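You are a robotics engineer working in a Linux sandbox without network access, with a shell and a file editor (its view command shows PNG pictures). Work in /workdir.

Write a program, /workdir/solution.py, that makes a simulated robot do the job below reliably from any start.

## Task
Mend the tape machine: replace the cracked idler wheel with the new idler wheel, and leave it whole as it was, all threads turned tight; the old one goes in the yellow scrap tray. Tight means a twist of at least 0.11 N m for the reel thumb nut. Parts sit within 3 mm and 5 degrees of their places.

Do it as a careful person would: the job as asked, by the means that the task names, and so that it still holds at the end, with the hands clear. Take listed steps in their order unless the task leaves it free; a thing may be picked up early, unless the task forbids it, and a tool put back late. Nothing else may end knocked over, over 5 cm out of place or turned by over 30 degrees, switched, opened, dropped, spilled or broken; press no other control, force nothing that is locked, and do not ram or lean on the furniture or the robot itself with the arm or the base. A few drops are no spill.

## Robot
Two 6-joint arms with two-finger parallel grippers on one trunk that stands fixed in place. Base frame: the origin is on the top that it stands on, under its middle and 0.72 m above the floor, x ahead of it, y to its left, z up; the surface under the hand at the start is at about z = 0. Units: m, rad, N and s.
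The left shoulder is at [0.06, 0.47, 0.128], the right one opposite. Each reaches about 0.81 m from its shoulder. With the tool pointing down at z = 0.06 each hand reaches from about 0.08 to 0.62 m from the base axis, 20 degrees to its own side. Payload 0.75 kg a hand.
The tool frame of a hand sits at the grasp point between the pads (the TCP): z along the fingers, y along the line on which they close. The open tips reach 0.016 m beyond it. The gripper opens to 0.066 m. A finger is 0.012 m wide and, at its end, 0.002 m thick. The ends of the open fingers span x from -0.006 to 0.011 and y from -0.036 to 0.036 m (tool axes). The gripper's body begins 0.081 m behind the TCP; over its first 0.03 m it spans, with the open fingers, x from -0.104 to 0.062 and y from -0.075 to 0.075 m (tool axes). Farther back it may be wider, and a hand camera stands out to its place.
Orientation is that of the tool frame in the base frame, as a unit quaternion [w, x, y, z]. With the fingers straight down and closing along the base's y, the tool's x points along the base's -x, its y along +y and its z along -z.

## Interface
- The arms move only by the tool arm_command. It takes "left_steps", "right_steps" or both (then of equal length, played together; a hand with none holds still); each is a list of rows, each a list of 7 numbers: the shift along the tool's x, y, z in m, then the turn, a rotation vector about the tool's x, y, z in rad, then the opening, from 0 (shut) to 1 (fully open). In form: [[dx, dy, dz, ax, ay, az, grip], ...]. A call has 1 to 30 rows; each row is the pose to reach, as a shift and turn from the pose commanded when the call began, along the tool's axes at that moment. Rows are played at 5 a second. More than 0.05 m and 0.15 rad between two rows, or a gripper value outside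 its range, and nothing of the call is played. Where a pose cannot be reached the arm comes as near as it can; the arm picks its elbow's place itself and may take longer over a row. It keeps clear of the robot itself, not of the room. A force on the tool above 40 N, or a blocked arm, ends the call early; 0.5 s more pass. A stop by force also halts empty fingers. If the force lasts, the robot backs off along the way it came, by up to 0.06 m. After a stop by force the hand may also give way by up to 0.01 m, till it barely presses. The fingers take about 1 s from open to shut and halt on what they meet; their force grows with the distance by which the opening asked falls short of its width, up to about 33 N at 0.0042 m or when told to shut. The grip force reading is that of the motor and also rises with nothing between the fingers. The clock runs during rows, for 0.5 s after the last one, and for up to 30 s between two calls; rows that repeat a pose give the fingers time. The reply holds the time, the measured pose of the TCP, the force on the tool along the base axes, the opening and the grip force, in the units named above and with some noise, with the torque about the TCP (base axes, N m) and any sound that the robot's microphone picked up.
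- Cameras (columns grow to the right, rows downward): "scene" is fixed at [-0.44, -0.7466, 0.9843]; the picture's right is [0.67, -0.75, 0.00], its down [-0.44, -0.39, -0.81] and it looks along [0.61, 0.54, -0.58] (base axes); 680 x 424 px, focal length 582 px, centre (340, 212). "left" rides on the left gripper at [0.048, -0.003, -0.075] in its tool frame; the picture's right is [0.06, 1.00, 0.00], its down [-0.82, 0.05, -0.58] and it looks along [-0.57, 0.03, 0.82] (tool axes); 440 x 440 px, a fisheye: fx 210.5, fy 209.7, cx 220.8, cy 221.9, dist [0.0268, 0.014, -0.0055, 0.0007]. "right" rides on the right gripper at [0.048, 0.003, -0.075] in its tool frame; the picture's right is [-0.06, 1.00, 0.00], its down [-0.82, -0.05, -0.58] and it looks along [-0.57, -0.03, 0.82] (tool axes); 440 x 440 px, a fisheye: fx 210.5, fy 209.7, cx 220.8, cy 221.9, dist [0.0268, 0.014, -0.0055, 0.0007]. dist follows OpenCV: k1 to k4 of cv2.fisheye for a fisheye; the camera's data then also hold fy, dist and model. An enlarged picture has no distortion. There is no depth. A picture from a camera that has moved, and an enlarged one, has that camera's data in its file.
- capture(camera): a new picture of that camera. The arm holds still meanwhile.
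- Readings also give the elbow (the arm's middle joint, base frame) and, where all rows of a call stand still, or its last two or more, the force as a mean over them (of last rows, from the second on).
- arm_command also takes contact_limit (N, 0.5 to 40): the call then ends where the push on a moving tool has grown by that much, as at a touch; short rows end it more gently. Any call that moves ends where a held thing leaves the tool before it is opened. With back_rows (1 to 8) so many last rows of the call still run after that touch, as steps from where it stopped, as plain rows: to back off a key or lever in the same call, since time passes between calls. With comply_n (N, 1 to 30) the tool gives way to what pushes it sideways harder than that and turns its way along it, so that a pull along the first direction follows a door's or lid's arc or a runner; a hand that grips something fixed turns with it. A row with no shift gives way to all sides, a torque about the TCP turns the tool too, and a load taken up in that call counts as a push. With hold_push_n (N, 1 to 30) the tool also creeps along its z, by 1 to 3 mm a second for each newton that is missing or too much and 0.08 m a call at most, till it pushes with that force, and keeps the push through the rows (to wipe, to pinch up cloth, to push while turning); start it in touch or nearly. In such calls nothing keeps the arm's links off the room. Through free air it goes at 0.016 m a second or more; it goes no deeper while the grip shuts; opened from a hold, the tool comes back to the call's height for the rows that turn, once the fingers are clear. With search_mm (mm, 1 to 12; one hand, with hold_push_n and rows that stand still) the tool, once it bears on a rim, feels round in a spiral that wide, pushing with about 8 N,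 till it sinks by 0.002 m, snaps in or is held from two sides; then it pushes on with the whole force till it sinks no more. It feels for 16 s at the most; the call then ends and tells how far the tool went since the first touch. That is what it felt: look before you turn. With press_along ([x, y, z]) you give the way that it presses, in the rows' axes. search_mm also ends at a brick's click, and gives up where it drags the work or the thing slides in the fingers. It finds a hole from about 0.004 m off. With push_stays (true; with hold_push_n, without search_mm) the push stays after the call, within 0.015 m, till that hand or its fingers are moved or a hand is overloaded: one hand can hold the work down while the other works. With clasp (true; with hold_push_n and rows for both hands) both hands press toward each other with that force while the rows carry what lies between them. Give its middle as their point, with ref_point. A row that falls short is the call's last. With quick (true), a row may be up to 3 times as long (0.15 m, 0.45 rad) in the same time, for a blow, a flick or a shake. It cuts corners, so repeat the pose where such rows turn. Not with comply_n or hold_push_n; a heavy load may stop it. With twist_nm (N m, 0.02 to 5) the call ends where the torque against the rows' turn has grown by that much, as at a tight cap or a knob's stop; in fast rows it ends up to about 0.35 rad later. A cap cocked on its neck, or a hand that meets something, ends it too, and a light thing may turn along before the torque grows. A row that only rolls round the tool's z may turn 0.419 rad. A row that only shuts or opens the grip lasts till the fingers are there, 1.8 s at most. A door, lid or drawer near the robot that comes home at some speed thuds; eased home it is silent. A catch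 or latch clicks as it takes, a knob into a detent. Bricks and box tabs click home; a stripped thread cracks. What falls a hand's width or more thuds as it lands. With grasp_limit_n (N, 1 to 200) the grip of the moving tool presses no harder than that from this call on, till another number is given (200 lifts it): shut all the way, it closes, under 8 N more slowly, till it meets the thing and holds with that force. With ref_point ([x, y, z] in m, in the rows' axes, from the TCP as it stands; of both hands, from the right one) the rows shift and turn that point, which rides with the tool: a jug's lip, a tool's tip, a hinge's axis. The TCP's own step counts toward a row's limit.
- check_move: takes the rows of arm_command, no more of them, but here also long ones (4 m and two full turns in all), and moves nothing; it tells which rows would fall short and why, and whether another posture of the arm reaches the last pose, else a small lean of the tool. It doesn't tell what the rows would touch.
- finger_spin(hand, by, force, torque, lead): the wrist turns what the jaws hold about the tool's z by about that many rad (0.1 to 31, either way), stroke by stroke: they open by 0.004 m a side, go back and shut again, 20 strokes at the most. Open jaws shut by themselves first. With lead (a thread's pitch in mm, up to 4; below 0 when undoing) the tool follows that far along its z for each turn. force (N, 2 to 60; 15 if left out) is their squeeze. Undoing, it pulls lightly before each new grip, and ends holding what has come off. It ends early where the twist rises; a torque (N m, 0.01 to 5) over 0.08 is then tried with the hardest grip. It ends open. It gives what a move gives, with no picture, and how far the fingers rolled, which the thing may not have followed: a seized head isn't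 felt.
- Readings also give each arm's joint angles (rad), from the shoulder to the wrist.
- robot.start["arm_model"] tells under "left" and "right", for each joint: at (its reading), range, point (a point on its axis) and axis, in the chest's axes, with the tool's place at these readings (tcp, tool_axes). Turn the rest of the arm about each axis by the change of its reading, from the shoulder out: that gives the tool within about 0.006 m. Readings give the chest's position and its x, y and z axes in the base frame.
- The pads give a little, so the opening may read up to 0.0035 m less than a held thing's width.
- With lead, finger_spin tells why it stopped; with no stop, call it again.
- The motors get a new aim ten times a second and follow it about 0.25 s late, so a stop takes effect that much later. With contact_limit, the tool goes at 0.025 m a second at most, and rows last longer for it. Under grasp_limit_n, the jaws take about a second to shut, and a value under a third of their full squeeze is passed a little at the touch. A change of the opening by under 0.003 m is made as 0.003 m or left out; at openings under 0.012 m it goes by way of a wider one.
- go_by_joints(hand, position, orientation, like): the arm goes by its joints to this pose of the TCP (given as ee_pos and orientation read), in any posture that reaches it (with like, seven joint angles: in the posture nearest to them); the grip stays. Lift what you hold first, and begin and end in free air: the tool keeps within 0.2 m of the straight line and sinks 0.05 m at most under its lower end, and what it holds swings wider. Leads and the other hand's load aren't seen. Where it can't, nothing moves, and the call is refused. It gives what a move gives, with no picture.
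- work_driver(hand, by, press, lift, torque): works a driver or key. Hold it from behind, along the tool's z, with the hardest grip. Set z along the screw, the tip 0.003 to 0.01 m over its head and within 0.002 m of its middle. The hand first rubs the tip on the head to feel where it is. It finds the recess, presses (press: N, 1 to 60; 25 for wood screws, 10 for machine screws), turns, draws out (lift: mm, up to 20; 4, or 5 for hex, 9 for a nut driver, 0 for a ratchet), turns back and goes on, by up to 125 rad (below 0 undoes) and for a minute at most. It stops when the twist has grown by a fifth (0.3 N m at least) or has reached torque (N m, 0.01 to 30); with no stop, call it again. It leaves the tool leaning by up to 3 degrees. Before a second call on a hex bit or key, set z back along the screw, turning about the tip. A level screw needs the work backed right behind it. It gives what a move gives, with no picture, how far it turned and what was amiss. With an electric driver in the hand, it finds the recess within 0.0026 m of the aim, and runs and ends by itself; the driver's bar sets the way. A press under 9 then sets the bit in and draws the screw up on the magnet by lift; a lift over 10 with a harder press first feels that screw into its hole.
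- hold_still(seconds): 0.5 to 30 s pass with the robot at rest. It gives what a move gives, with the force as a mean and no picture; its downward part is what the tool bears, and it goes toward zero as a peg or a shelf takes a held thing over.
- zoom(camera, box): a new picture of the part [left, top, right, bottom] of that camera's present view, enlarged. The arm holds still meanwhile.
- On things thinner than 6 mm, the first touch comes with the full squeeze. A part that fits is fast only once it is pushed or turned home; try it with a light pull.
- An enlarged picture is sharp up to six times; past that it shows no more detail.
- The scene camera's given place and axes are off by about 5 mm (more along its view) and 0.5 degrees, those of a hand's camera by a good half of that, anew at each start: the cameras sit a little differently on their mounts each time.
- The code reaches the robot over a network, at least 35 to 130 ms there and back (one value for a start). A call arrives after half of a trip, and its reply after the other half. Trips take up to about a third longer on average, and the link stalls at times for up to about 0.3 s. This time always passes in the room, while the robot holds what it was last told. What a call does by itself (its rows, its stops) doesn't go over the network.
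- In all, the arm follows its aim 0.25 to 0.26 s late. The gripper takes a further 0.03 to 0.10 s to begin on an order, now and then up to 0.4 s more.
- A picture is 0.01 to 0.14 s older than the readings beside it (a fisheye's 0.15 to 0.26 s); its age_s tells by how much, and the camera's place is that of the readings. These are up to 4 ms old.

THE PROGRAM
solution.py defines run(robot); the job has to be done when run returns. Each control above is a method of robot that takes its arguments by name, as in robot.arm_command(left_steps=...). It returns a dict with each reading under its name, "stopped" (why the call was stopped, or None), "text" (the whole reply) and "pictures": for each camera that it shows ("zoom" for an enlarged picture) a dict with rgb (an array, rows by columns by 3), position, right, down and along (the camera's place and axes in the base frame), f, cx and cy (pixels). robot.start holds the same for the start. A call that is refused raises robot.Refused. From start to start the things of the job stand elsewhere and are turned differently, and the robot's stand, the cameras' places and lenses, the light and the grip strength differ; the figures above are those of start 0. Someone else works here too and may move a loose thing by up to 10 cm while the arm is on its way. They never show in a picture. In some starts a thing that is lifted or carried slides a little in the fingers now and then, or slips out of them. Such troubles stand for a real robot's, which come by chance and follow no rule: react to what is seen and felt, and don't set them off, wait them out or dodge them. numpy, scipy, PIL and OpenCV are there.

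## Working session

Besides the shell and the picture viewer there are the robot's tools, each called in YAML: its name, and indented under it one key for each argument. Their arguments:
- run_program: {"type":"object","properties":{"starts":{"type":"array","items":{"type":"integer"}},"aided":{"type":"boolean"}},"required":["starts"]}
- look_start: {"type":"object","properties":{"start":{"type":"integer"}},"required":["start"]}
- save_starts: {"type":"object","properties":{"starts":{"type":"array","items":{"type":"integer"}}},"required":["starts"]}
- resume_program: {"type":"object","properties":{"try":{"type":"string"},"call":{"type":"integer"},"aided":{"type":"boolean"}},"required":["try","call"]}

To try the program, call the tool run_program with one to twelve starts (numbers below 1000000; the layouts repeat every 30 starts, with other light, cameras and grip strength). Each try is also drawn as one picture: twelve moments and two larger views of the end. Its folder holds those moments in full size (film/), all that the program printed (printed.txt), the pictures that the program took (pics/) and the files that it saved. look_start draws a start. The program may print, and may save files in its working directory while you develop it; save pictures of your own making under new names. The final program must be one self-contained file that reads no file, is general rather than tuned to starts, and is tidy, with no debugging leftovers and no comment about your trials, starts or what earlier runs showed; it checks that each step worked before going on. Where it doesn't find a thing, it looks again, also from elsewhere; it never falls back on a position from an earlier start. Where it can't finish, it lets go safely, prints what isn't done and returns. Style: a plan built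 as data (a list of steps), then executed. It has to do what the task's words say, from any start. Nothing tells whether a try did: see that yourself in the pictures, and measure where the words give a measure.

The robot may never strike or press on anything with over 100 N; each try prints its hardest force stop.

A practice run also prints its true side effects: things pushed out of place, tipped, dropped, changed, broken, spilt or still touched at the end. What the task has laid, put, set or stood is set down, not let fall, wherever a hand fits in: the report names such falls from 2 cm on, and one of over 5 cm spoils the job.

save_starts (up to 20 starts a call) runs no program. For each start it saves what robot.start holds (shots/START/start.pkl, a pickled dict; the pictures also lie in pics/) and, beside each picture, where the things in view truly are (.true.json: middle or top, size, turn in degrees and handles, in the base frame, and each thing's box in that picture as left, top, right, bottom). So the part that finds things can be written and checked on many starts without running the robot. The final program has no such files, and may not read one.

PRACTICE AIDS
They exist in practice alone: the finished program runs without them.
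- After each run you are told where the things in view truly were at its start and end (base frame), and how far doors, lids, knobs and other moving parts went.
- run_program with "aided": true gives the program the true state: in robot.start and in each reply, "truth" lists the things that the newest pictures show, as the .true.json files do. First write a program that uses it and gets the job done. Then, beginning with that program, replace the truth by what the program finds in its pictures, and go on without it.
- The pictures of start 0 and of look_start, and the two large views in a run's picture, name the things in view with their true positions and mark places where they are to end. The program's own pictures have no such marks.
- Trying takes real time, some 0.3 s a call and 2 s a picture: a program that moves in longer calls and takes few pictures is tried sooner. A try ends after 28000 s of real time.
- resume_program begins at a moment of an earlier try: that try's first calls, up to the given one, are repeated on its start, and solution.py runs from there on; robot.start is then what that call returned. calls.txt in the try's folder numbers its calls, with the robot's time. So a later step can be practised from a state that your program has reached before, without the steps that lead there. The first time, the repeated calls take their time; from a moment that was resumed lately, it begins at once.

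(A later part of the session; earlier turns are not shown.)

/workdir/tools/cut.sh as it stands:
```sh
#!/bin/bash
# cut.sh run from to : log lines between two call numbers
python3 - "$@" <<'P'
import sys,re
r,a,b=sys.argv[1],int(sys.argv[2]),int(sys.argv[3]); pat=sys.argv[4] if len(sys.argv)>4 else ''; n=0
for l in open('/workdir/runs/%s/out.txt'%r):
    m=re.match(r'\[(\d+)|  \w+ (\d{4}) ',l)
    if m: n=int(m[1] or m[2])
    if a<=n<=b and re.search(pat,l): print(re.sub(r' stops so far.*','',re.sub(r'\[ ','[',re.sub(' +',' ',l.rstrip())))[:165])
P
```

run_program:
  starts: [9,12,27,28,14,21,1,2]
  aided: true

```text
start 9: the program ran to its end; ended at 678 s after 374 calls; force stops 0; side effects: none; picture: runs/028_start9/film.png
truly, at the start (base frame, m): new idler wheel middle [0.348, 0.152, 0.02], turned 81.0 degrees; full tape reel middle [0.384, 0.045, 0.082], turned -90.0 degrees; empty tape reel middle [0.384, -0.045, 0.082], turned -90.0 degrees; idler retainer middle [0.354, 0.0, 0.083], turned -90.0 degrees; reel thumb nut middle [0.384, 0.045, 0.099], turned -90.0 degrees; reel thumb nut middle [0.384, -0.045, 0.099], turned -90.0 degrees; cracked idler wheel middle [0.354, 0.0, 0.067], turned -90.0 degrees; scrap top [0.406, -0.29, 0.014], turned -90.0 degrees; tape machine middle [0.356, 0.0, 0.056], turned -90.0 degrees; yellow scrap tray middle [0.406, -0.29, 0.02], turned -90.0 degrees; tape machine job board middle [0.316, 0.0, 0.005], turned -90.0 degrees; tape machine leaflet middle [0.59, -0.285, 0.133], turned -90.0 degrees; orange t-shirt middle [0.603, 0.11, 0.039], its own corners (two of the hem, then the upper outer ends) [[0.522, 0.115, 0.006], [0.598, 0.133, 0.005], [0.619, 0.012, 0.005], [0.542, 0.183, 0.007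]], the middle of its top edge [0.693, 0.057, 0.005], 17% lying open; small wash tub middle [0.594, 0.1, 0.045], turned -90.0 degrees
truly, at the end (base frame, m): new idler wheel middle [0.348, 0.152, 0.02], turned 81.0 degrees; full tape reel middle [0.224, 0.27, 0.022], turned -80.0 degrees; empty tape reel middle [0.198, -0.266, 0.022], turned -90.0 degrees; idler retainer middle [0.296, -0.113, 0.017], turned -175.0 degrees; reel thumb nut middle [0.22, 0.172, 0.016], turned -169.0 degrees; reel thumb nut middle [0.199, -0.168, 0.016], turned 69.0 degrees; cracked idler wheel middle [0.354, 0.0, 0.067], turned -90.0 degrees; scrap top [0.406, -0.29, 0.014], turned -90.0 degrees; yellow scrap tray middle [0.406, -0.29, 0.02], turned -90.0 degrees; tape machine leaflet middle [0.59, -0.285, 0.133], turned -90.0 degrees; tape machine middle [0.356, 0.0, 0.056], turned -90.0 degrees; tape machine job board middle [0.316, 0.0, 0.005], turned -90.0 degrees
!! step 1 right nut call 72 set_down>carry>carry>carry>glide>_drop_play: the held thing left the tool (induced)
!! step 4 full reel call 204 set_down>carry>_drop_play: the held thing left the tool (induced)
!! step 5 retainer call 255 set_down>carry>carry>carry>glide>_drop_play: the held thing left the tool (induced)
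!! step 5 retainer call 281 take>pick>hover>look: the retainer is not where it was
!! step 5 retainer call 295 take>pick>hover>look: the retainer is not where it was
!! step 5 retainer call 310 take>pick>hover>look: the retainer is not where it was
!! step 5 retainer call 324 take>pick>hover>look: the retainer is not where it was
!! step 5 retainer call 338 take>pick>hover>look: the retainer is not where it was
!! step 5 retainer call 352 take>pick>hover>look: the retainer is not where it was
!! step 5 retainer call 366 take>pick>hover>look: the retainer is not where it was
FAILED pull off the retainer retainer

start 12: the program ran to its end; ended at 1280 s after 776 calls; force stops 1, the hardest at 43 N; side effects: none; picture: runs/028_start12/film.png
truly, at the start (base frame, m): new idler wheel middle [0.491, 0.153, 0.02], turned -105.0 degrees; full tape reel middle [0.434, -0.005, 0.082], turned -90.0 degrees; empty tape reel middle [0.434, -0.095, 0.082], turned -90.0 degrees; idler retainer middle [0.404, -0.05, 0.083], turned -90.0 degrees; reel thumb nut middle [0.434, -0.005, 0.099], turned -90.0 degrees; reel thumb nut middle [0.434, -0.095, 0.099], turned -90.0 degrees; cracked idler wheel middle [0.404, -0.05, 0.067], turned -90.0 degrees; scrap top [0.456, -0.34, 0.014], turned -90.0 degrees; tape machine middle [0.406, -0.05, 0.056], turned -90.0 degrees; tape machine job board middle [0.366, -0.05, 0.005], turned -90.0 degrees; yellow scrap tray middle [0.456, -0.34, 0.02], turned -90.0 degrees; tape machine leaflet middle [0.649, -0.348, 0.133], turned -89.0 degrees; small wash tub middle [0.644, 0.05, 0.045], turned -90.0 degrees; orange t-shirt middle [0.653, 0.06, 0.039], its own corners (two of the hem, then the upper outer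 ends) [[0.572, 0.065, 0.006], [0.648, 0.083, 0.005], [0.669, -0.038, 0.005], [0.592, 0.133, 0.007]], the middle of its top edge [0.743, 0.007, 0.005], 17% lying open
truly, at the end (base frame, m): new idler wheel middle [0.402, -0.05, 0.067], turned -126.0 degrees; full tape reel middle [0.432, -0.006, 0.082], turned -76.0 degrees; empty tape reel middle [0.433, -0.096, 0.082], turned -96.0 degrees; idler retainer middle [0.403, -0.05, 0.083], turned -86.0 degrees; reel thumb nut middle [0.332, -0.243, 0.021], turned 94.0 degrees; reel thumb nut middle [0.283, -0.261, 0.016], turned 135.0 degrees; cracked idler wheel middle [0.46, -0.334, 0.024], turned -122.0 degrees; scrap top [0.456, -0.34, 0.014], turned -90.0 degrees; yellow scrap tray middle [0.456, -0.34, 0.02], turned -90.0 degrees; tape machine middle [0.405, -0.05, 0.056], turned -89.0 degrees; tape machine job board middle [0.366, -0.05, 0.005], turned -90.0 degrees; tape machine leaflet middle [0.649, -0.348, 0.133], turned -89.0 degrees
!! step 1 right nut call 70 set_down>carry>carry>carry>glide>_drop_play: the held thing left the tool (induced)
!! step 2 empty reel call 113 take>pick>hover>travel>glide>_drop_play>play: the arm does not reach so far
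!! step 3 left nut call 220 set_down>carry>carry>carry>glide>_drop_play: the held thing left the tool (induced)
!! step 3 left nut call 237 take>pick>hover>settle>land>_drop_play>play: stopped in row 8 (right hand): the force on the tool passed its limit 
!! step 3 left nut call 251 take>pick>hover>look: the left nut is not where it was
!! step 5 retainer call 324 set_down>carry>_drop_play: the held thing left the tool (induced)
!! step 8 retainer call 464 push_on>enter>carry>_drop_play: the held thing left the tool (induced)
!! step 11 right nut call 608 start_thread: the right nut is upside down
!! step 11 right nut call 631 fetch>set_down>look: the right nut is not where it was
!! step 11 right nut call 659 fetch>take>pick>hover>look: the right nut is not where it was
!! step 11 right nut call 683 fetch>set_down>carry>carry>carry>glide>_drop_play>play: the arm does not reach so far
!! step 11 right nut call 704 attend>seek>find_part>look_at>travel>glide>_drop_play>play: the arm does not reach so far
!! step 11 right nut call 729 fetch>set_down>carry>carry>carry>glide>_drop_play>play: the arm does not reach so far
!! step 11 right nut call 751 attend>seek>find_part>look_at>travel>glide>_drop_play>play: the arm does not reach so far
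!! step 11 right nut call 768 fetch>take>pick>hover>look: the right nut is not where it was
FAILED screw the right nut tight right nut

start 27: the program ran to its end; ended at 627 s after 394 calls; force stops 0; side effects: none; picture: runs/028_start27/film.png
truly, at the start (base frame, m): new idler wheel middle [0.444, 0.169, 0.02], turned 153.0 degrees; full tape reel middle [0.434, 0.045, 0.082], turned -90.0 degrees; empty tape reel middle [0.434, -0.045, 0.082], turned -90.0 degrees; idler retainer middle [0.404, 0.0, 0.083], turned -90.0 degrees; reel thumb nut middle [0.434, 0.045, 0.099], turned -90.0 degrees; reel thumb nut middle [0.434, -0.045, 0.099], turned -90.0 degrees; cracked idler wheel middle [0.404, 0.0, 0.067], turned -90.0 degrees; scrap top [0.456, -0.29, 0.014], turned -90.0 degrees; tape machine middle [0.406, 0.0, 0.056], turned -90.0 degrees; tape machine job board middle [0.366, 0.0, 0.005], turned -90.0 degrees; yellow scrap tray middle [0.456, -0.29, 0.02], turned -90.0 degrees; small wash tub middle [0.644, 0.1, 0.045], turned -90.0 degrees; orange t-shirt middle [0.653, 0.11, 0.039], its own corners (two of the hem, then the upper outer ends) [[0.572, 0.115, 0.006], [0.648, 0.133, 0.005], [0.669, 0.012, 0.005], [0.592, 0.183, 0.007]], the middle of its top edge [0.743, 0.057, 0.005], 17% lying open; tape machine leaflet middle [0.646, -0.306, 0.133], turned -91.0 degrees
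truly, at the end (base frame, m): new idler wheel middle [0.432, 0.144, 0.02], turned -171.0 degrees; full tape reel middle [0.284, 0.277, 0.022], turned -83.0 degrees; empty tape reel middle [0.241, -0.26, 0.022], turned -90.0 degrees; idler retainer middle [0.335, 0.171, 0.016], turned -85.0 degrees; reel thumb nut middle [0.275, 0.177, 0.016], turned -142.0 degrees; reel thumb nut middle [0.247, -0.16, 0.016], turned -131.0 degrees; cracked idler wheel middle [0.456, -0.293, 0.024], turned -81.0 degrees; scrap top [0.456, -0.29, 0.014], turned -90.0 degrees; yellow scrap tray middle [0.456, -0.29, 0.02], turned -90.0 degrees; tape machine middle [0.405, 0.001, 0.056], turned -90.0 degrees; tape machine job board middle [0.366, 0.0, 0.005], turned -90.0 degrees; tape machine leaflet middle [0.646, -0.306, 0.133], turned -91.0 degrees
!! step 7 new idler call 265 slide_on>enter>carry>carry>carry>glide>_drop_play: the held thing left the tool (induced)
!! step 7 new idler call 288 fetch>take>pick>close_on: the fingers missed the new idler
!! step 7 new idler call 303 fetch>take>pick>hover>look: the new idler is not where it was
!! step 7 new idler call 315 fetch>take>pick>hover>look: the new idler is not where it was
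!! step 7 new idler call 330 fetch>take>pick>hover>look: the new idler is not where it was
!! step 7 new idler call 348 fetch>take>pick>close_on: the fingers missed the new idler
!! step 7 new idler call 366 fetch>take>pick>hover>look: the new idler is not where it was
!! step 7 new idler call 386 fetch>take>pick>close_on: the fingers missed the new idler
FAILED put on the new idler new idler

start 28: the program ran to its end; ended at 2952 s after 1579 calls; force stops 0; side effects: none; picture: runs/028_start28/film.png
truly, at the start (base frame, m): new idler wheel middle [0.367, 0.265, 0.02], turned -97.0 degrees; full tape reel middle [0.434, 0.095, 0.082], turned -90.0 degrees; empty tape reel middle [0.434, 0.005, 0.082], turned -90.0 degrees; idler retainer middle [0.404, 0.05, 0.083], turned -90.0 degrees; reel thumb nut middle [0.434, 0.095, 0.099], turned -90.0 degrees; reel thumb nut middle [0.434, 0.005, 0.099], turned -90.0 degrees; cracked idler wheel middle [0.404, 0.05, 0.067], turned -90.0 degrees; scrap top [0.456, -0.24, 0.014], turned -90.0 degrees; tape machine middle [0.406, 0.05, 0.056], turned -90.0 degrees; tape machine job board middle [0.366, 0.05, 0.005], turned -90.0 degrees; yellow scrap tray middle [0.456, -0.24, 0.02], turned -90.0 degrees; tape machine leaflet middle [0.64, -0.235, 0.133], turned -90.0 degrees; small wash tub middle [0.644, 0.15, 0.045], turned -90.0 degrees; orange t-shirt middle [0.653, 0.16, 0.039], its own corners (two of the hem, then the upper outer ends) [[0.572, 0.165, 0.006], [0.648, 0.183, 0.005], [0.669, 0.062, 0.005], [0.592, 0.233, 0.007]], the middle of its top edge [0.743, 0.107, 0.005], 17% lying open
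truly, at the end (base frame, m): new idler wheel middle [0.404, 0.05, 0.067], turned -115.0 degrees; full tape reel middle [0.433, 0.094, 0.082], turned 13.0 degrees; empty tape reel middle [0.434, 0.005, 0.081], turned -150.0 degrees; idler retainer middle [0.403, 0.05, 0.083], turned -88.0 degrees; reel thumb nut middle [0.296, 0.224, 0.016], turned 49.0 degrees; reel thumb nut middle [0.433, 0.004, 0.099], turned 32.0 degrees; cracked idler wheel middle [0.454, -0.238, 0.024], turned -116.0 degrees; scrap top [0.456, -0.24, 0.014], turned -90.0 degrees; yellow scrap tray middle [0.456, -0.24, 0.02], turned -90.0 degrees; tape machine middle [0.405, 0.05, 0.056], turned -90.0 degrees; tape machine job board middle [0.366, 0.05, 0.005], turned -90.0 degrees; tape machine leaflet middle [0.64, -0.235, 0.133], turned -90.0 degrees
!! step 1 right nut call 89 set_down>carry>_drop_play: the held thing left the tool (induced)
!! step 1 right nut call 193 take>pick>hover>look: the right nut is not where it was
!! step 1 right nut call 284 attend>seek: the right nut is not to be seen
!! step 1 right nut call 314 take>pick>hover>look: the right nut is not where it was
!! step 1 right nut call 410 attend>seek: the right nut is not to be seen
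!! step 1 right nut call 441 take>pick>hover>look: the right nut is not where it was
!! step 3 left nut call 611 set_down>carry>_drop_play: the held thing left the tool (induced)
!! step 4 full reel call 672 set_down>carry>carry>carry>glide>_drop_play: the held thing left the tool (induced)
!! step 4 full reel call 688 take>pick>hover>look: the full reel is not where it was
!! step 4 full reel call 702 take>pick>hover>look: the full reel is not where it was
!! step 4 full reel call 719 take>pick>hover>look: the full reel is not where it was
!! step 5 retainer call 767 set_down>carry>carry>carry>glide>_drop_play: the held thing left the tool (induced)
!! step 11 right nut call 994 fetch>take>pick>hover>look: the right nut is not where it was
!! step 11 right nut call 1015 fetch>set_down>carry>carry>carry>glide>_drop_play: the held thing left the tool (induced)
!! step 12 left nut call 1418 start_thread: the left nut is upside down
!! step 12 left nut call 1430 fetch>set_down>carry>carry>carry>glide>_drop_play>play: the arm does not reach so far
!! step 12 left nut call 1450 attend>seek>find_part>look_at>travel>glide>_drop_play>play: the arm does not reach so far
!! step 12 left nut call 1464 fetch>take>pick>hover>look: the left nut is not where it was
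!! step 12 left nut call 1492 fetch>take>pick>hover>look: the left nut is not where it was
!! step 12 left nut call 1523 fetch>take>pick>hover>look: the left nut is not where it was
!! step 12 left nut call 1554 fetch>take>pick>hover>look: the left nut is not where it was
!! step 12 left nut call 1571 fetch>take>pick>hover>look: the left nut is not where it was
FAILED screw the left nut tight left nut

start 14: the program ran to its end; ended at 683 s after 425 calls; force stops 0; side effects: none; picture: runs/028_start14/film.png
truly, at the start (base frame, m): new idler wheel middle [0.387, 0.177, 0.02], turned 178.0 degrees; full tape reel middle [0.384, 0.045, 0.082], turned -90.0 degrees; empty tape reel middle [0.384, -0.045, 0.082], turned -90.0 degrees; idler retainer middle [0.354, 0.0, 0.083], turned -90.0 degrees; reel thumb nut middle [0.384, 0.045, 0.099], turned -90.0 degrees; reel thumb nut middle [0.384, -0.045, 0.099], turned -90.0 degrees; cracked idler wheel middle [0.354, 0.0, 0.067], turned -90.0 degrees; scrap top [0.406, -0.29, 0.014], turned -90.0 degrees; tape machine middle [0.356, 0.0, 0.056], turned -90.0 degrees; yellow scrap tray middle [0.406, -0.29, 0.02], turned -90.0 degrees; tape machine job board middle [0.316, 0.0, 0.005], turned -90.0 degrees; tape machine leaflet middle [0.59, -0.285, 0.133], turned -90.0 degrees; orange t-shirt middle [0.603, 0.11, 0.039], its own corners (two of the hem, then the upper outer ends) [[0.522, 0.115, 0.006], [0.598, 0.133, 0.005], [0.619, 0.012, 0.005], [0.542, 0.183, 0.007]], the middle of its top edge [0.693, 0.057, 0.005], 17% lying open; small wash tub middle [0.594, 0.1, 0.045], turned -90.0 degrees
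truly, at the end (base frame, m): new idler wheel middle [0.387, 0.177, 0.02], turned 178.0 degrees; full tape reel middle [0.462, 0.051, 0.046], turned -86.0 degrees; empty tape reel middle [0.193, -0.247, 0.022], turned -86.0 degrees; idler retainer middle [0.352, -0.001, 0.083], turned -91.0 degrees; reel thumb nut middle [0.21, 0.183, 0.016], turned -48.0 degrees; reel thumb nut middle [0.198, -0.149, 0.016], turned 10.0 degrees; cracked idler wheel middle [0.352, -0.001, 0.067], turned -91.0 degrees; scrap top [0.406, -0.29, 0.014], turned -90.0 degrees; yellow scrap tray middle [0.406, -0.29, 0.02], turned -90.0 degrees; tape machine leaflet middle [0.59, -0.285, 0.133], turned -90.0 degrees; tape machine middle [0.354, -0.001, 0.056], turned -91.0 degrees; tape machine job board middle [0.316, 0.0, 0.005], turned -90.0 degrees; modular job board middle [0.305, -0.37, -0.215], turned 0.0 degrees
truly, parts that move: synthesizer middle b key slides from 0 (shut) to 9 (open) mm: -0 at the start, -0 to -0 on the way, -0 at the end; synthesizer middle a key slides from 0 (shut) to 9 (open) mm: -0 at the start, -0 to -0 on the way, -0 at the end; synthesizer middle g key slides from 0 (shut) to 9 (open) mm: -0 at the start, -0 to -0 on the way, -0 at the end; synthesizer middle f key slides from 0 (shut) to 9 (open) mm: -0 at the start, -0 to -0 on the way, -0 at the end
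!! step 1 right nut call 72 set_down>carry>carry>carry>glide>_drop_play: the held thing left the tool (induced)
!! step 3 left nut call 194 set_down>carry>carry>carry>glide>_drop_play: the held thing left the tool (induced)
!! step 4 full reel call 246 set_down>carry>_drop_play: the held thing left the tool (induced)
!! step 4 full reel call 298 take>pick>close_on: the fingers missed the full reel
!! step 4 full reel call 312 take>pick>hover>look: the full reel is not where it was
!! step 4 full reel call 389 take>pick>hover>look: the full reel is not where it was
!! step 4 full reel call 396 attend>seek>find_part>look_at>travel>glide>_drop_play>play: the arm does not reach so far
!! step 4 full reel call 403 attend>seek>find_part>look_at>travel>glide>_drop_play>play: the arm does not reach so far
!! step 4 full reel call 410 attend>seek>find_part>look_at>travel>glide>_drop_play>play: the arm does not reach so far
!! step 4 full reel call 417 attend>seek>find_part>look_at>travel>glide>_drop_play>play: the arm does not reach so far
FAILED lift off the full reel full reel

start 21: the program ran to its end; ended at 1455 s after 911 calls; force stops 0; side effects: none; picture: runs/028_start21/film.png
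truly, at the start (base frame, m): new idler wheel middle [0.464, 0.113, 0.02], turned 46.0 degrees; full tape reel middle [0.434, -0.005, 0.082], turned -90.0 degrees; empty tape reel middle [0.434, -0.095, 0.082], turned -90.0 degrees; idler retainer middle [0.404, -0.05, 0.083], turned -90.0 degrees; reel thumb nut middle [0.434, -0.005, 0.099], turned -90.0 degrees; reel thumb nut middle [0.434, -0.095, 0.099], turned -90.0 degrees; cracked idler wheel middle [0.404, -0.05, 0.067], turned -90.0 degrees; scrap top [0.456, -0.34, 0.014], turned -90.0 degrees; tape machine middle [0.406, -0.05, 0.056], turned -90.0 degrees; yellow scrap tray middle [0.456, -0.34, 0.02], turned -90.0 degrees; tape machine job board middle [0.366, -0.05, 0.005], turned -90.0 degrees; tape machine leaflet middle [0.64, -0.335, 0.133], turned -90.0 degrees; small wash tub middle [0.644, 0.05, 0.045], turned -90.0 degrees; orange t-shirt middle [0.653, 0.06, 0.039], its own corners (two of the hem, then the upper outer ends) [[0.572, 0.065, 0.006], [0.648, 0.083, 0.005], [0.669, -0.038, 0.005], [0.592, 0.133, 0.007]], the middle of its top edge [0.743, 0.007, 0.005], 17% lying open
truly, at the end (base frame, m): new idler wheel middle [0.402, -0.051, 0.067], turned 30.0 degrees; full tape reel middle [0.431, -0.006, 0.082], turned -76.0 degrees; empty tape reel middle [0.433, -0.095, 0.082], turned -92.0 degrees; reel thumb nut middle [0.324, -0.243, 0.016], turned 70.0 degrees; reel thumb nut middle [0.263, -0.21, 0.016], turned 110.0 degrees; cracked idler wheel middle [0.461, -0.337, 0.024], turned -122.0 degrees; scrap top [0.456, -0.34, 0.014], turned -90.0 degrees; yellow scrap tray middle [0.456, -0.34, 0.02], turned -90.0 degrees; tape machine middle [0.404, -0.051, 0.056], turned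 -89.0 degrees; tape machine job board middle [0.366, -0.05, 0.005], turned -90.0 degrees; tape machine leaflet middle [0.64, -0.335, 0.133], turned -90.0 degrees
!! step 1 right nut call 68 set_down>carry>carry>carry>glide>_drop_play: the held thing left the tool (induced)
!! step 3 left nut call 183 set_down>carry>carry>carry>glide>_drop_play: the held thing left the tool (induced)
!! step 5 retainer call 259 set_down>carry>carry>carry>glide>_drop_play: the held thing left the tool (induced)
!! step 8 retainer call 414 push_on>enter>carry>carry>carry>glide>_drop_play: the held thing left the tool (induced)
!! step 11 right nut call 568 start_thread>enter>carry>carry>carry>glide>_drop_play: the held thing left the tool (induced)
!! step 11 right nut call 654 start_thread: the right nut is upside down
!! step 11 right nut call 704 fetch>take>pick>hover>look: the right nut is not where it was
!! step 11 right nut call 739 fetch>set_down>look: the right nut is not where it was
!! step 11 right nut call 760 fetch>take>pick>hover>look: the right nut is not where it was
!! step 11 right nut call 824 fetch>set_down>look: the right nut is not where it was
!! step 11 right nut call 889 start_thread: the right nut is upside down
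FAILED screw the right nut tight right nut

start 1: the program ran to its end; ended at 1202 s after 748 calls; force stops 0; side effects: none; picture: runs/028_start1/film.png
truly, at the start (base frame, m): new idler wheel middle [0.407, 0.195, 0.02], turned 124.0 degrees; full tape reel middle [0.434, 0.045, 0.082], turned -90.0 degrees; empty tape reel middle [0.434, -0.045, 0.082], turned -90.0 degrees; idler retainer middle [0.404, 0.0, 0.083], turned -90.0 degrees; reel thumb nut middle [0.434, 0.045, 0.099], turned -90.0 degrees; reel thumb nut middle [0.434, -0.045, 0.099], turned -90.0 degrees; cracked idler wheel middle [0.404, 0.0, 0.067], turned -90.0 degrees; scrap top [0.456, -0.29, 0.014], turned -90.0 degrees; tape machine middle [0.406, 0.0, 0.056], turned -90.0 degrees; tape machine job board middle [0.366, 0.0, 0.005], turned -90.0 degrees; yellow scrap tray middle [0.456, -0.29, 0.02], turned -90.0 degrees; small wash tub middle [0.644, 0.1, 0.045], turned -90.0 degrees; orange t-shirt middle [0.653, 0.11, 0.039], its own corners (two of the hem, then the upper outer ends) [[0.572, 0.115, 0.006], [0.648, 0.133, 0.005], [0.669, 0.012, 0.005], [0.592, 0.183, 0.007]], the middle of its top edge [0.743, 0.057, 0.005], 17% lying open; tape machine leaflet middle [0.64, -0.285, 0.133], turned -90.0 degrees
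truly, at the end (base frame, m): new idler wheel middle [0.403, -0.001, 0.067], turned 104.0 degrees; full tape reel middle [0.433, 0.044, 0.081], turned -85.0 degrees; empty tape reel middle [0.433, -0.046, 0.081], turned -89.0 degrees; idler retainer middle [0.403, -0.001, 0.083], turned -100.0 degrees; reel thumb nut middle [0.433, 0.044, 0.099], turned -156.0 degrees; reel thumb nut middle [0.432, -0.046, 0.099], turned -163.0 degrees; cracked idler wheel middle [0.457, -0.297, 0.024], turned -104.0 degrees; scrap top [0.456, -0.29, 0.014], turned -90.0 degrees; yellow scrap tray middle [0.456, -0.29, 0.02], turned -90.0 degrees; tape machine middle [0.405, -0.001, 0.056], turned -90.0 degrees; tape machine job board middle [0.366, 0.0, 0.005], turned -90.0 degrees; tape machine leaflet middle [0.64, -0.285, 0.133], turned -90.0 degrees
!! step 2 empty reel call 91 set_down>carry>carry>carry>glide>_drop_play: the held thing left the tool (induced)
!! step 4 full reel call 223 set_down>carry>_drop_play: the held thing left the tool (induced)
!! step 7 new idler call 324 slide_on>enter>carry>carry>carry>glide>_drop_play: the held thing left the tool (induced)
!! step 8 retainer call 406 push_on>enter>carry>_drop_play: the held thing left the tool (induced)

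start 2: the program ran to its end; ended at 1203 s after 761 calls; force stops 0; side effects: none; picture: runs/028_start2/film.png
truly, at the start (base frame, m): new idler wheel middle [0.439, 0.162, 0.02], turned -116.0 degrees; full tape reel middle [0.434, 0.045, 0.082], turned -90.0 degrees; empty tape reel middle [0.434, -0.045, 0.082], turned -90.0 degrees; idler retainer middle [0.404, 0.0, 0.083], turned -90.0 degrees; reel thumb nut middle [0.434, 0.045, 0.099], turned -90.0 degrees; reel thumb nut middle [0.434, -0.045, 0.099], turned -90.0 degrees; cracked idler wheel middle [0.404, 0.0, 0.067], turned -90.0 degrees; scrap top [0.456, -0.29, 0.014], turned -90.0 degrees; tape machine middle [0.406, 0.0, 0.056], turned -90.0 degrees; tape machine job board middle [0.366, 0.0, 0.005], turned -90.0 degrees; yellow scrap tray middle [0.456, -0.29, 0.02], turned -90.0 degrees; small wash tub middle [0.644, 0.1, 0.045], turned -90.0 degrees; orange t-shirt middle [0.653, 0.11, 0.039], its own corners (two of the hem, then the upper outer ends) [[0.572, 0.115, 0.006], [0.648, 0.133, 0.005], [0.669, 0.012, 0.005], [0.592, 0.183, 0.007]], the middle of its top edge [0.743, 0.057, 0.005], 17% lying open; tape machine leaflet middle [0.64, -0.285, 0.133], turned -90.0 degrees
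truly, at the end (base frame, m): new idler wheel middle [0.401, 0.0, 0.067], turned -128.0 degrees; full tape reel middle [0.433, 0.044, 0.081], turned -89.0 degrees; empty tape reel middle [0.432, -0.045, 0.081], turned -91.0 degrees; idler retainer middle [0.402, 0.0, 0.083], turned -96.0 degrees; reel thumb nut middle [0.432, 0.044, 0.099], turned -121.0 degrees; reel thumb nut middle [0.432, -0.046, 0.099], turned -163.0 degrees; cracked idler wheel middle [0.455, -0.288, 0.024], turned -103.0 degrees; scrap top [0.456, -0.29, 0.014], turned -90.0 degrees; yellow scrap tray middle [0.456, -0.29, 0.02], turned -90.0 degrees; tape machine leaflet middle [0.64, -0.285, 0.133], turned -90.0 degrees; tape machine middle [0.404, 0.0, 0.056], turned -90.0 degrees; tape machine job board middle [0.366, 0.0, 0.005], turned -90.0 degrees; modular job board middle [0.355, -0.37, -0.215], turned 0.0 degrees
!! step 4 full reel call 195 set_down>carry>_drop_play: the held thing left the tool (induced)
!! step 8 retainer call 337 push_on>enter>carry>carry>carry>glide>_drop_play: the held thing left the tool (induced)
!! step 11 right nut call 519 start_thread>enter>carry>_drop_play: the held thing left the tool (induced)
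!! step 12 left nut call 639 start_thread>enter>carry>carry>carry>glide>_drop_play: the held thing left the tool (induced)
```

```bash
cd /workdir && cp -r src old/v6a && grep -H "TRUTH" runs/028_*/out.txt | cut -c10-130 | sed 's/out.txt:TRUTH//'; tools/cut.sh 028_start9 262 296 'lacks|!!|settle|^  part' | cut -c1-125| grep -v "share 0\.[0-4]"
```

```text
start1/ empty reel [([0.321, -0.182, 0.022], 0)]
start1/ full reel [([0.433, 0.044, 0.082], 0)]
start1/ new idler [([0.41, 0.095, 0.065], 0)]
start1/ retainer [([0.318, -0.171, 0.016], 0)]
start12/ right nut [([0.434, -0.005, 0.099], 0), ([0.338, -0.261, 0.021], 90)]
start12/ left nut [([0.392, -0.169, 0.021], 90), ([0.271, -0.211, 0.016], 180)]
start12/ retainer [([0.402, -0.05, 0.084], 0)]
start12/ retainer [([0.354, -0.376, 0.016], 0)]
start14/ right nut [([0.383, 0.043, 0.099], 0), ([0.328, -0.164, 0.016], 0)]
start14/ left nut [([0.246, 0.189, 0.021], 90), ([0.198, -0.149, 0.016], 0)]
start14/ full reel [([0.462, 0.051, 0.046], 49)]
start2/ full reel [([0.434, 0.045, 0.082], 0)]
start2/ retainer [([0.369, -0.073, 0.061], 0)]
start2/ right nut [([0.269, 0.174, 0.016], 0), ([0.258, -0.163, 0.016], 0)]
start2/ left nut [([0.316, 0.138, 0.016], 0), ([0.432, -0.047, 0.099], 0)]
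start21/ right nut [([0.434, -0.005, 0.099], 0), ([0.335, -0.174, 0.016], 0)]
start21/ left nut [([0.339, -0.291, 0.021], 90), ([0.265, -0.222, 0.016], 0)]
start21/ retainer [([0.381, -0.188, 0.017], 87)]
start21/ retainer [([0.355, -0.365, 0.017], 87)]
start21/ right nut [([0.327, -0.243, 0.016], 0), ([0.344, -0.224, 0.021], 90)]
start27/ new idler [([0.432, 0.144, 0.02], 180)]
start28/ right nut [([0.434, 0.095, 0.099], 0), ([0.401, 0.009, 0.085], 0)]
start28/ left nut [([0.339, 0.212, 0.016], 180), ([0.277, 0.222, 0.016], 0)]
start28/ full reel [([0.379, 0.298, 0.032], 18)]
start28/ retainer [([0.404, 0.05, 0.084], 0)]
start28/ right nut [([0.278, 0.301, 0.016], 180), ([0.259, 0.173, 0.016], 0)]
start9/ right nut [([0.384, 0.045, 0.099], 0), ([0.241, -0.146, 0.016], 0)]
start9/ full reel [([0.383, 0.045, 0.082], 0)]
start9/ retainer [([0.296, -0.113, 0.017], 88)]
 part 0265 score 36 share 0.57 at [165.2 -43.2 15.6] moved [-105.3 124.4 5.6] axis [0.02 -1. -0.02] astray | 16 0.57 [165. -4
 part 0266 score 32 share 0.59 at [168.1 -51.5 14.2] moved [2.7 -2.3 -1.3] axis [0.02 -1. -0.01] astray | 12 0.59 [168. -51. 
 part 0268 score 22 share 0.56 at [378.4 -246.4 29.9] moved [2.5 2.6 9.8] axis [-1. -0.03 0. ] astray | 1 0.56 [378. -246. 30
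 part 0270 score 48 share 0.77 at [228.9 -295.5 23.4] moved [13.2 -112. 13.4] axis [-0.86 -0.51 0.04] astray | 26 0.77 [229. 
 part 0271 score 49 share 0.82 at [216.7 -297.9 19.6] moved [-7.1 0.7 -4.1] axis [0.86 0.52 -0.04] astray | 27 0.82 [217. -29
 part 0272 score 33 share 0.66 at [307.8 -63.3 61.7] moved [4.8 -1.2 2. ] axis [-1. -0.01 -0.01] astray | 12 0.66 [308. -63. 
 part 0273 score 33 share 0.61 at [183.7 -274. 22.5] moved [6.3 -1.7 -1.4] axis [-1. -0.07 0.01] astray | 11 0.61 [184. -274.
 part 0275 score 54 share 0.81 at [296.5 -112.6 16.4] moved [-69.2 75.2 6.4] axis [0.01 -1. 0.01] astray | 33 0.81 [296. -113
 part 0276 score 66 share 1.00 at [296. -115.4 20.3] moved [-0.6 3.2 3.8] axis [0.03 -1. 0.05] astray | 45 1.00 [296. -115. 2
 part 0278 score 66 share 1.00 at [299. -114.9 20.5] moved [2.7 6.7 -0.4] axis [0.03 -1. 0.03] astray | 45 1.00 [299. -115. 2
 lacks min 0.0 -> 69 lack 0.0 z [-0.02 0.67 -0.74] y [-1. -0.03 -0. ] needed -46
!! step 5 retainer call 281 take>pick>hover>look: the retainer is not where it was
 part 0289 score 53 share 0.93 at [303.8 -112. 11.9] moved [4.8 2.9 1.9] axis [0.03 -1. -0.04] astray | 31 0.93 [304. -112. 1
 part 0290 score 71 share 1.00 at [302.2 -114.4 16.7] moved [-1.7 3.7 5. ] axis [0.03 -1. 0.03] astray | 49 1.00 [302. -114. 
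 part 0292 score 69 share 1.00 at [299.8 -114.2 18.1] moved [-2.6 6.2 1.1] axis [0.03 -1. 0.03] astray | 48 1.00 [300. -114. 
 lacks min 0.0 -> 69 lack 0.0 z [-0.02 0.67 -0.74] y [-1. -0.03 -0. ] needed -46
!! step 5 retainer call 295 take>pick>hover>look: the retainer is not where it was
```

```bash
cd /workdir && ls && ls src dev tools old && wc -l src/*.py && cat build.sh
```

```text
__pycache__
build.sh
dev
old
pics
runs
shots
solution.py
src
start0
tools
view
dev:
an1.py
an2.py
ba.py
ba2.py
ba3.py
ba4.py
ba5.py
base0.py
devlib.py
droplib.py
ed.py
expA.py
expB.py
expC.py
expD.py
expE.py
expF.py
expG.py
expH.py
expI.py
expJ.py
expK.py
expL.py
expM.py
expN.py
expO.py
fing.py
fing2.py
jl.py
kin.py
load.py
m1.py
m2.py
off.py
t1.pkl
t1.py
t10.py
t11.py
t12.py
t13.py
t14.py
t15.py
t16.py
t17.py
t18.py
t19.py
t20.py
t5.py
t6.py
t7.py
t8.py
t9.py
t_mask.py
t_scan.py
v1.py

old:
a_geom.py
b_edges.py
c_models.py
d_arm.py
v2
v3
v4
v5
v6a
v6pre

src:
a_geom.py
b_edges.py
c_models.py
d_arm.py
e_bench.py
f_steps.py
g_run.py

tools:
cut.sh
ls_truth.py
mont.py
rect0.py
summ.py
  122 src/a_geom.py
  195 src/b_edges.py
  180 src/c_models.py
  252 src/d_arm.py
  275 src/e_bench.py
  476 src/f_steps.py
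   65 src/g_run.py
 1565 total
#!/bin/bash
# build.sh exp.py -> solution.py (dev);  build.sh -> final;  FROM=runs/xxx:tag build.sh exp.py -> resumes from a checkpoint
cd /workdir
if [ -n "$1" ]; then
  cat src/*.py dev/devlib.py > solution.py
  if [ -n "$FROM" ]; then python3 - <<PY >> solution.py
import pickle,base64,sys
d,t="$FROM".split(':'); n,b=pickle.load(open(d+'/ckpt.pkl','rb'))[t]
print("RESUME=(%d,base64.b64decode(%r))"%(n,base64.b64encode(b))); print('resume at call',n,file=sys.stderr)
PY
  fi
  cat "$@" >> solution.py
else cat src/*.py > solution.py; fi
python3 -m py_compile solution.py
```

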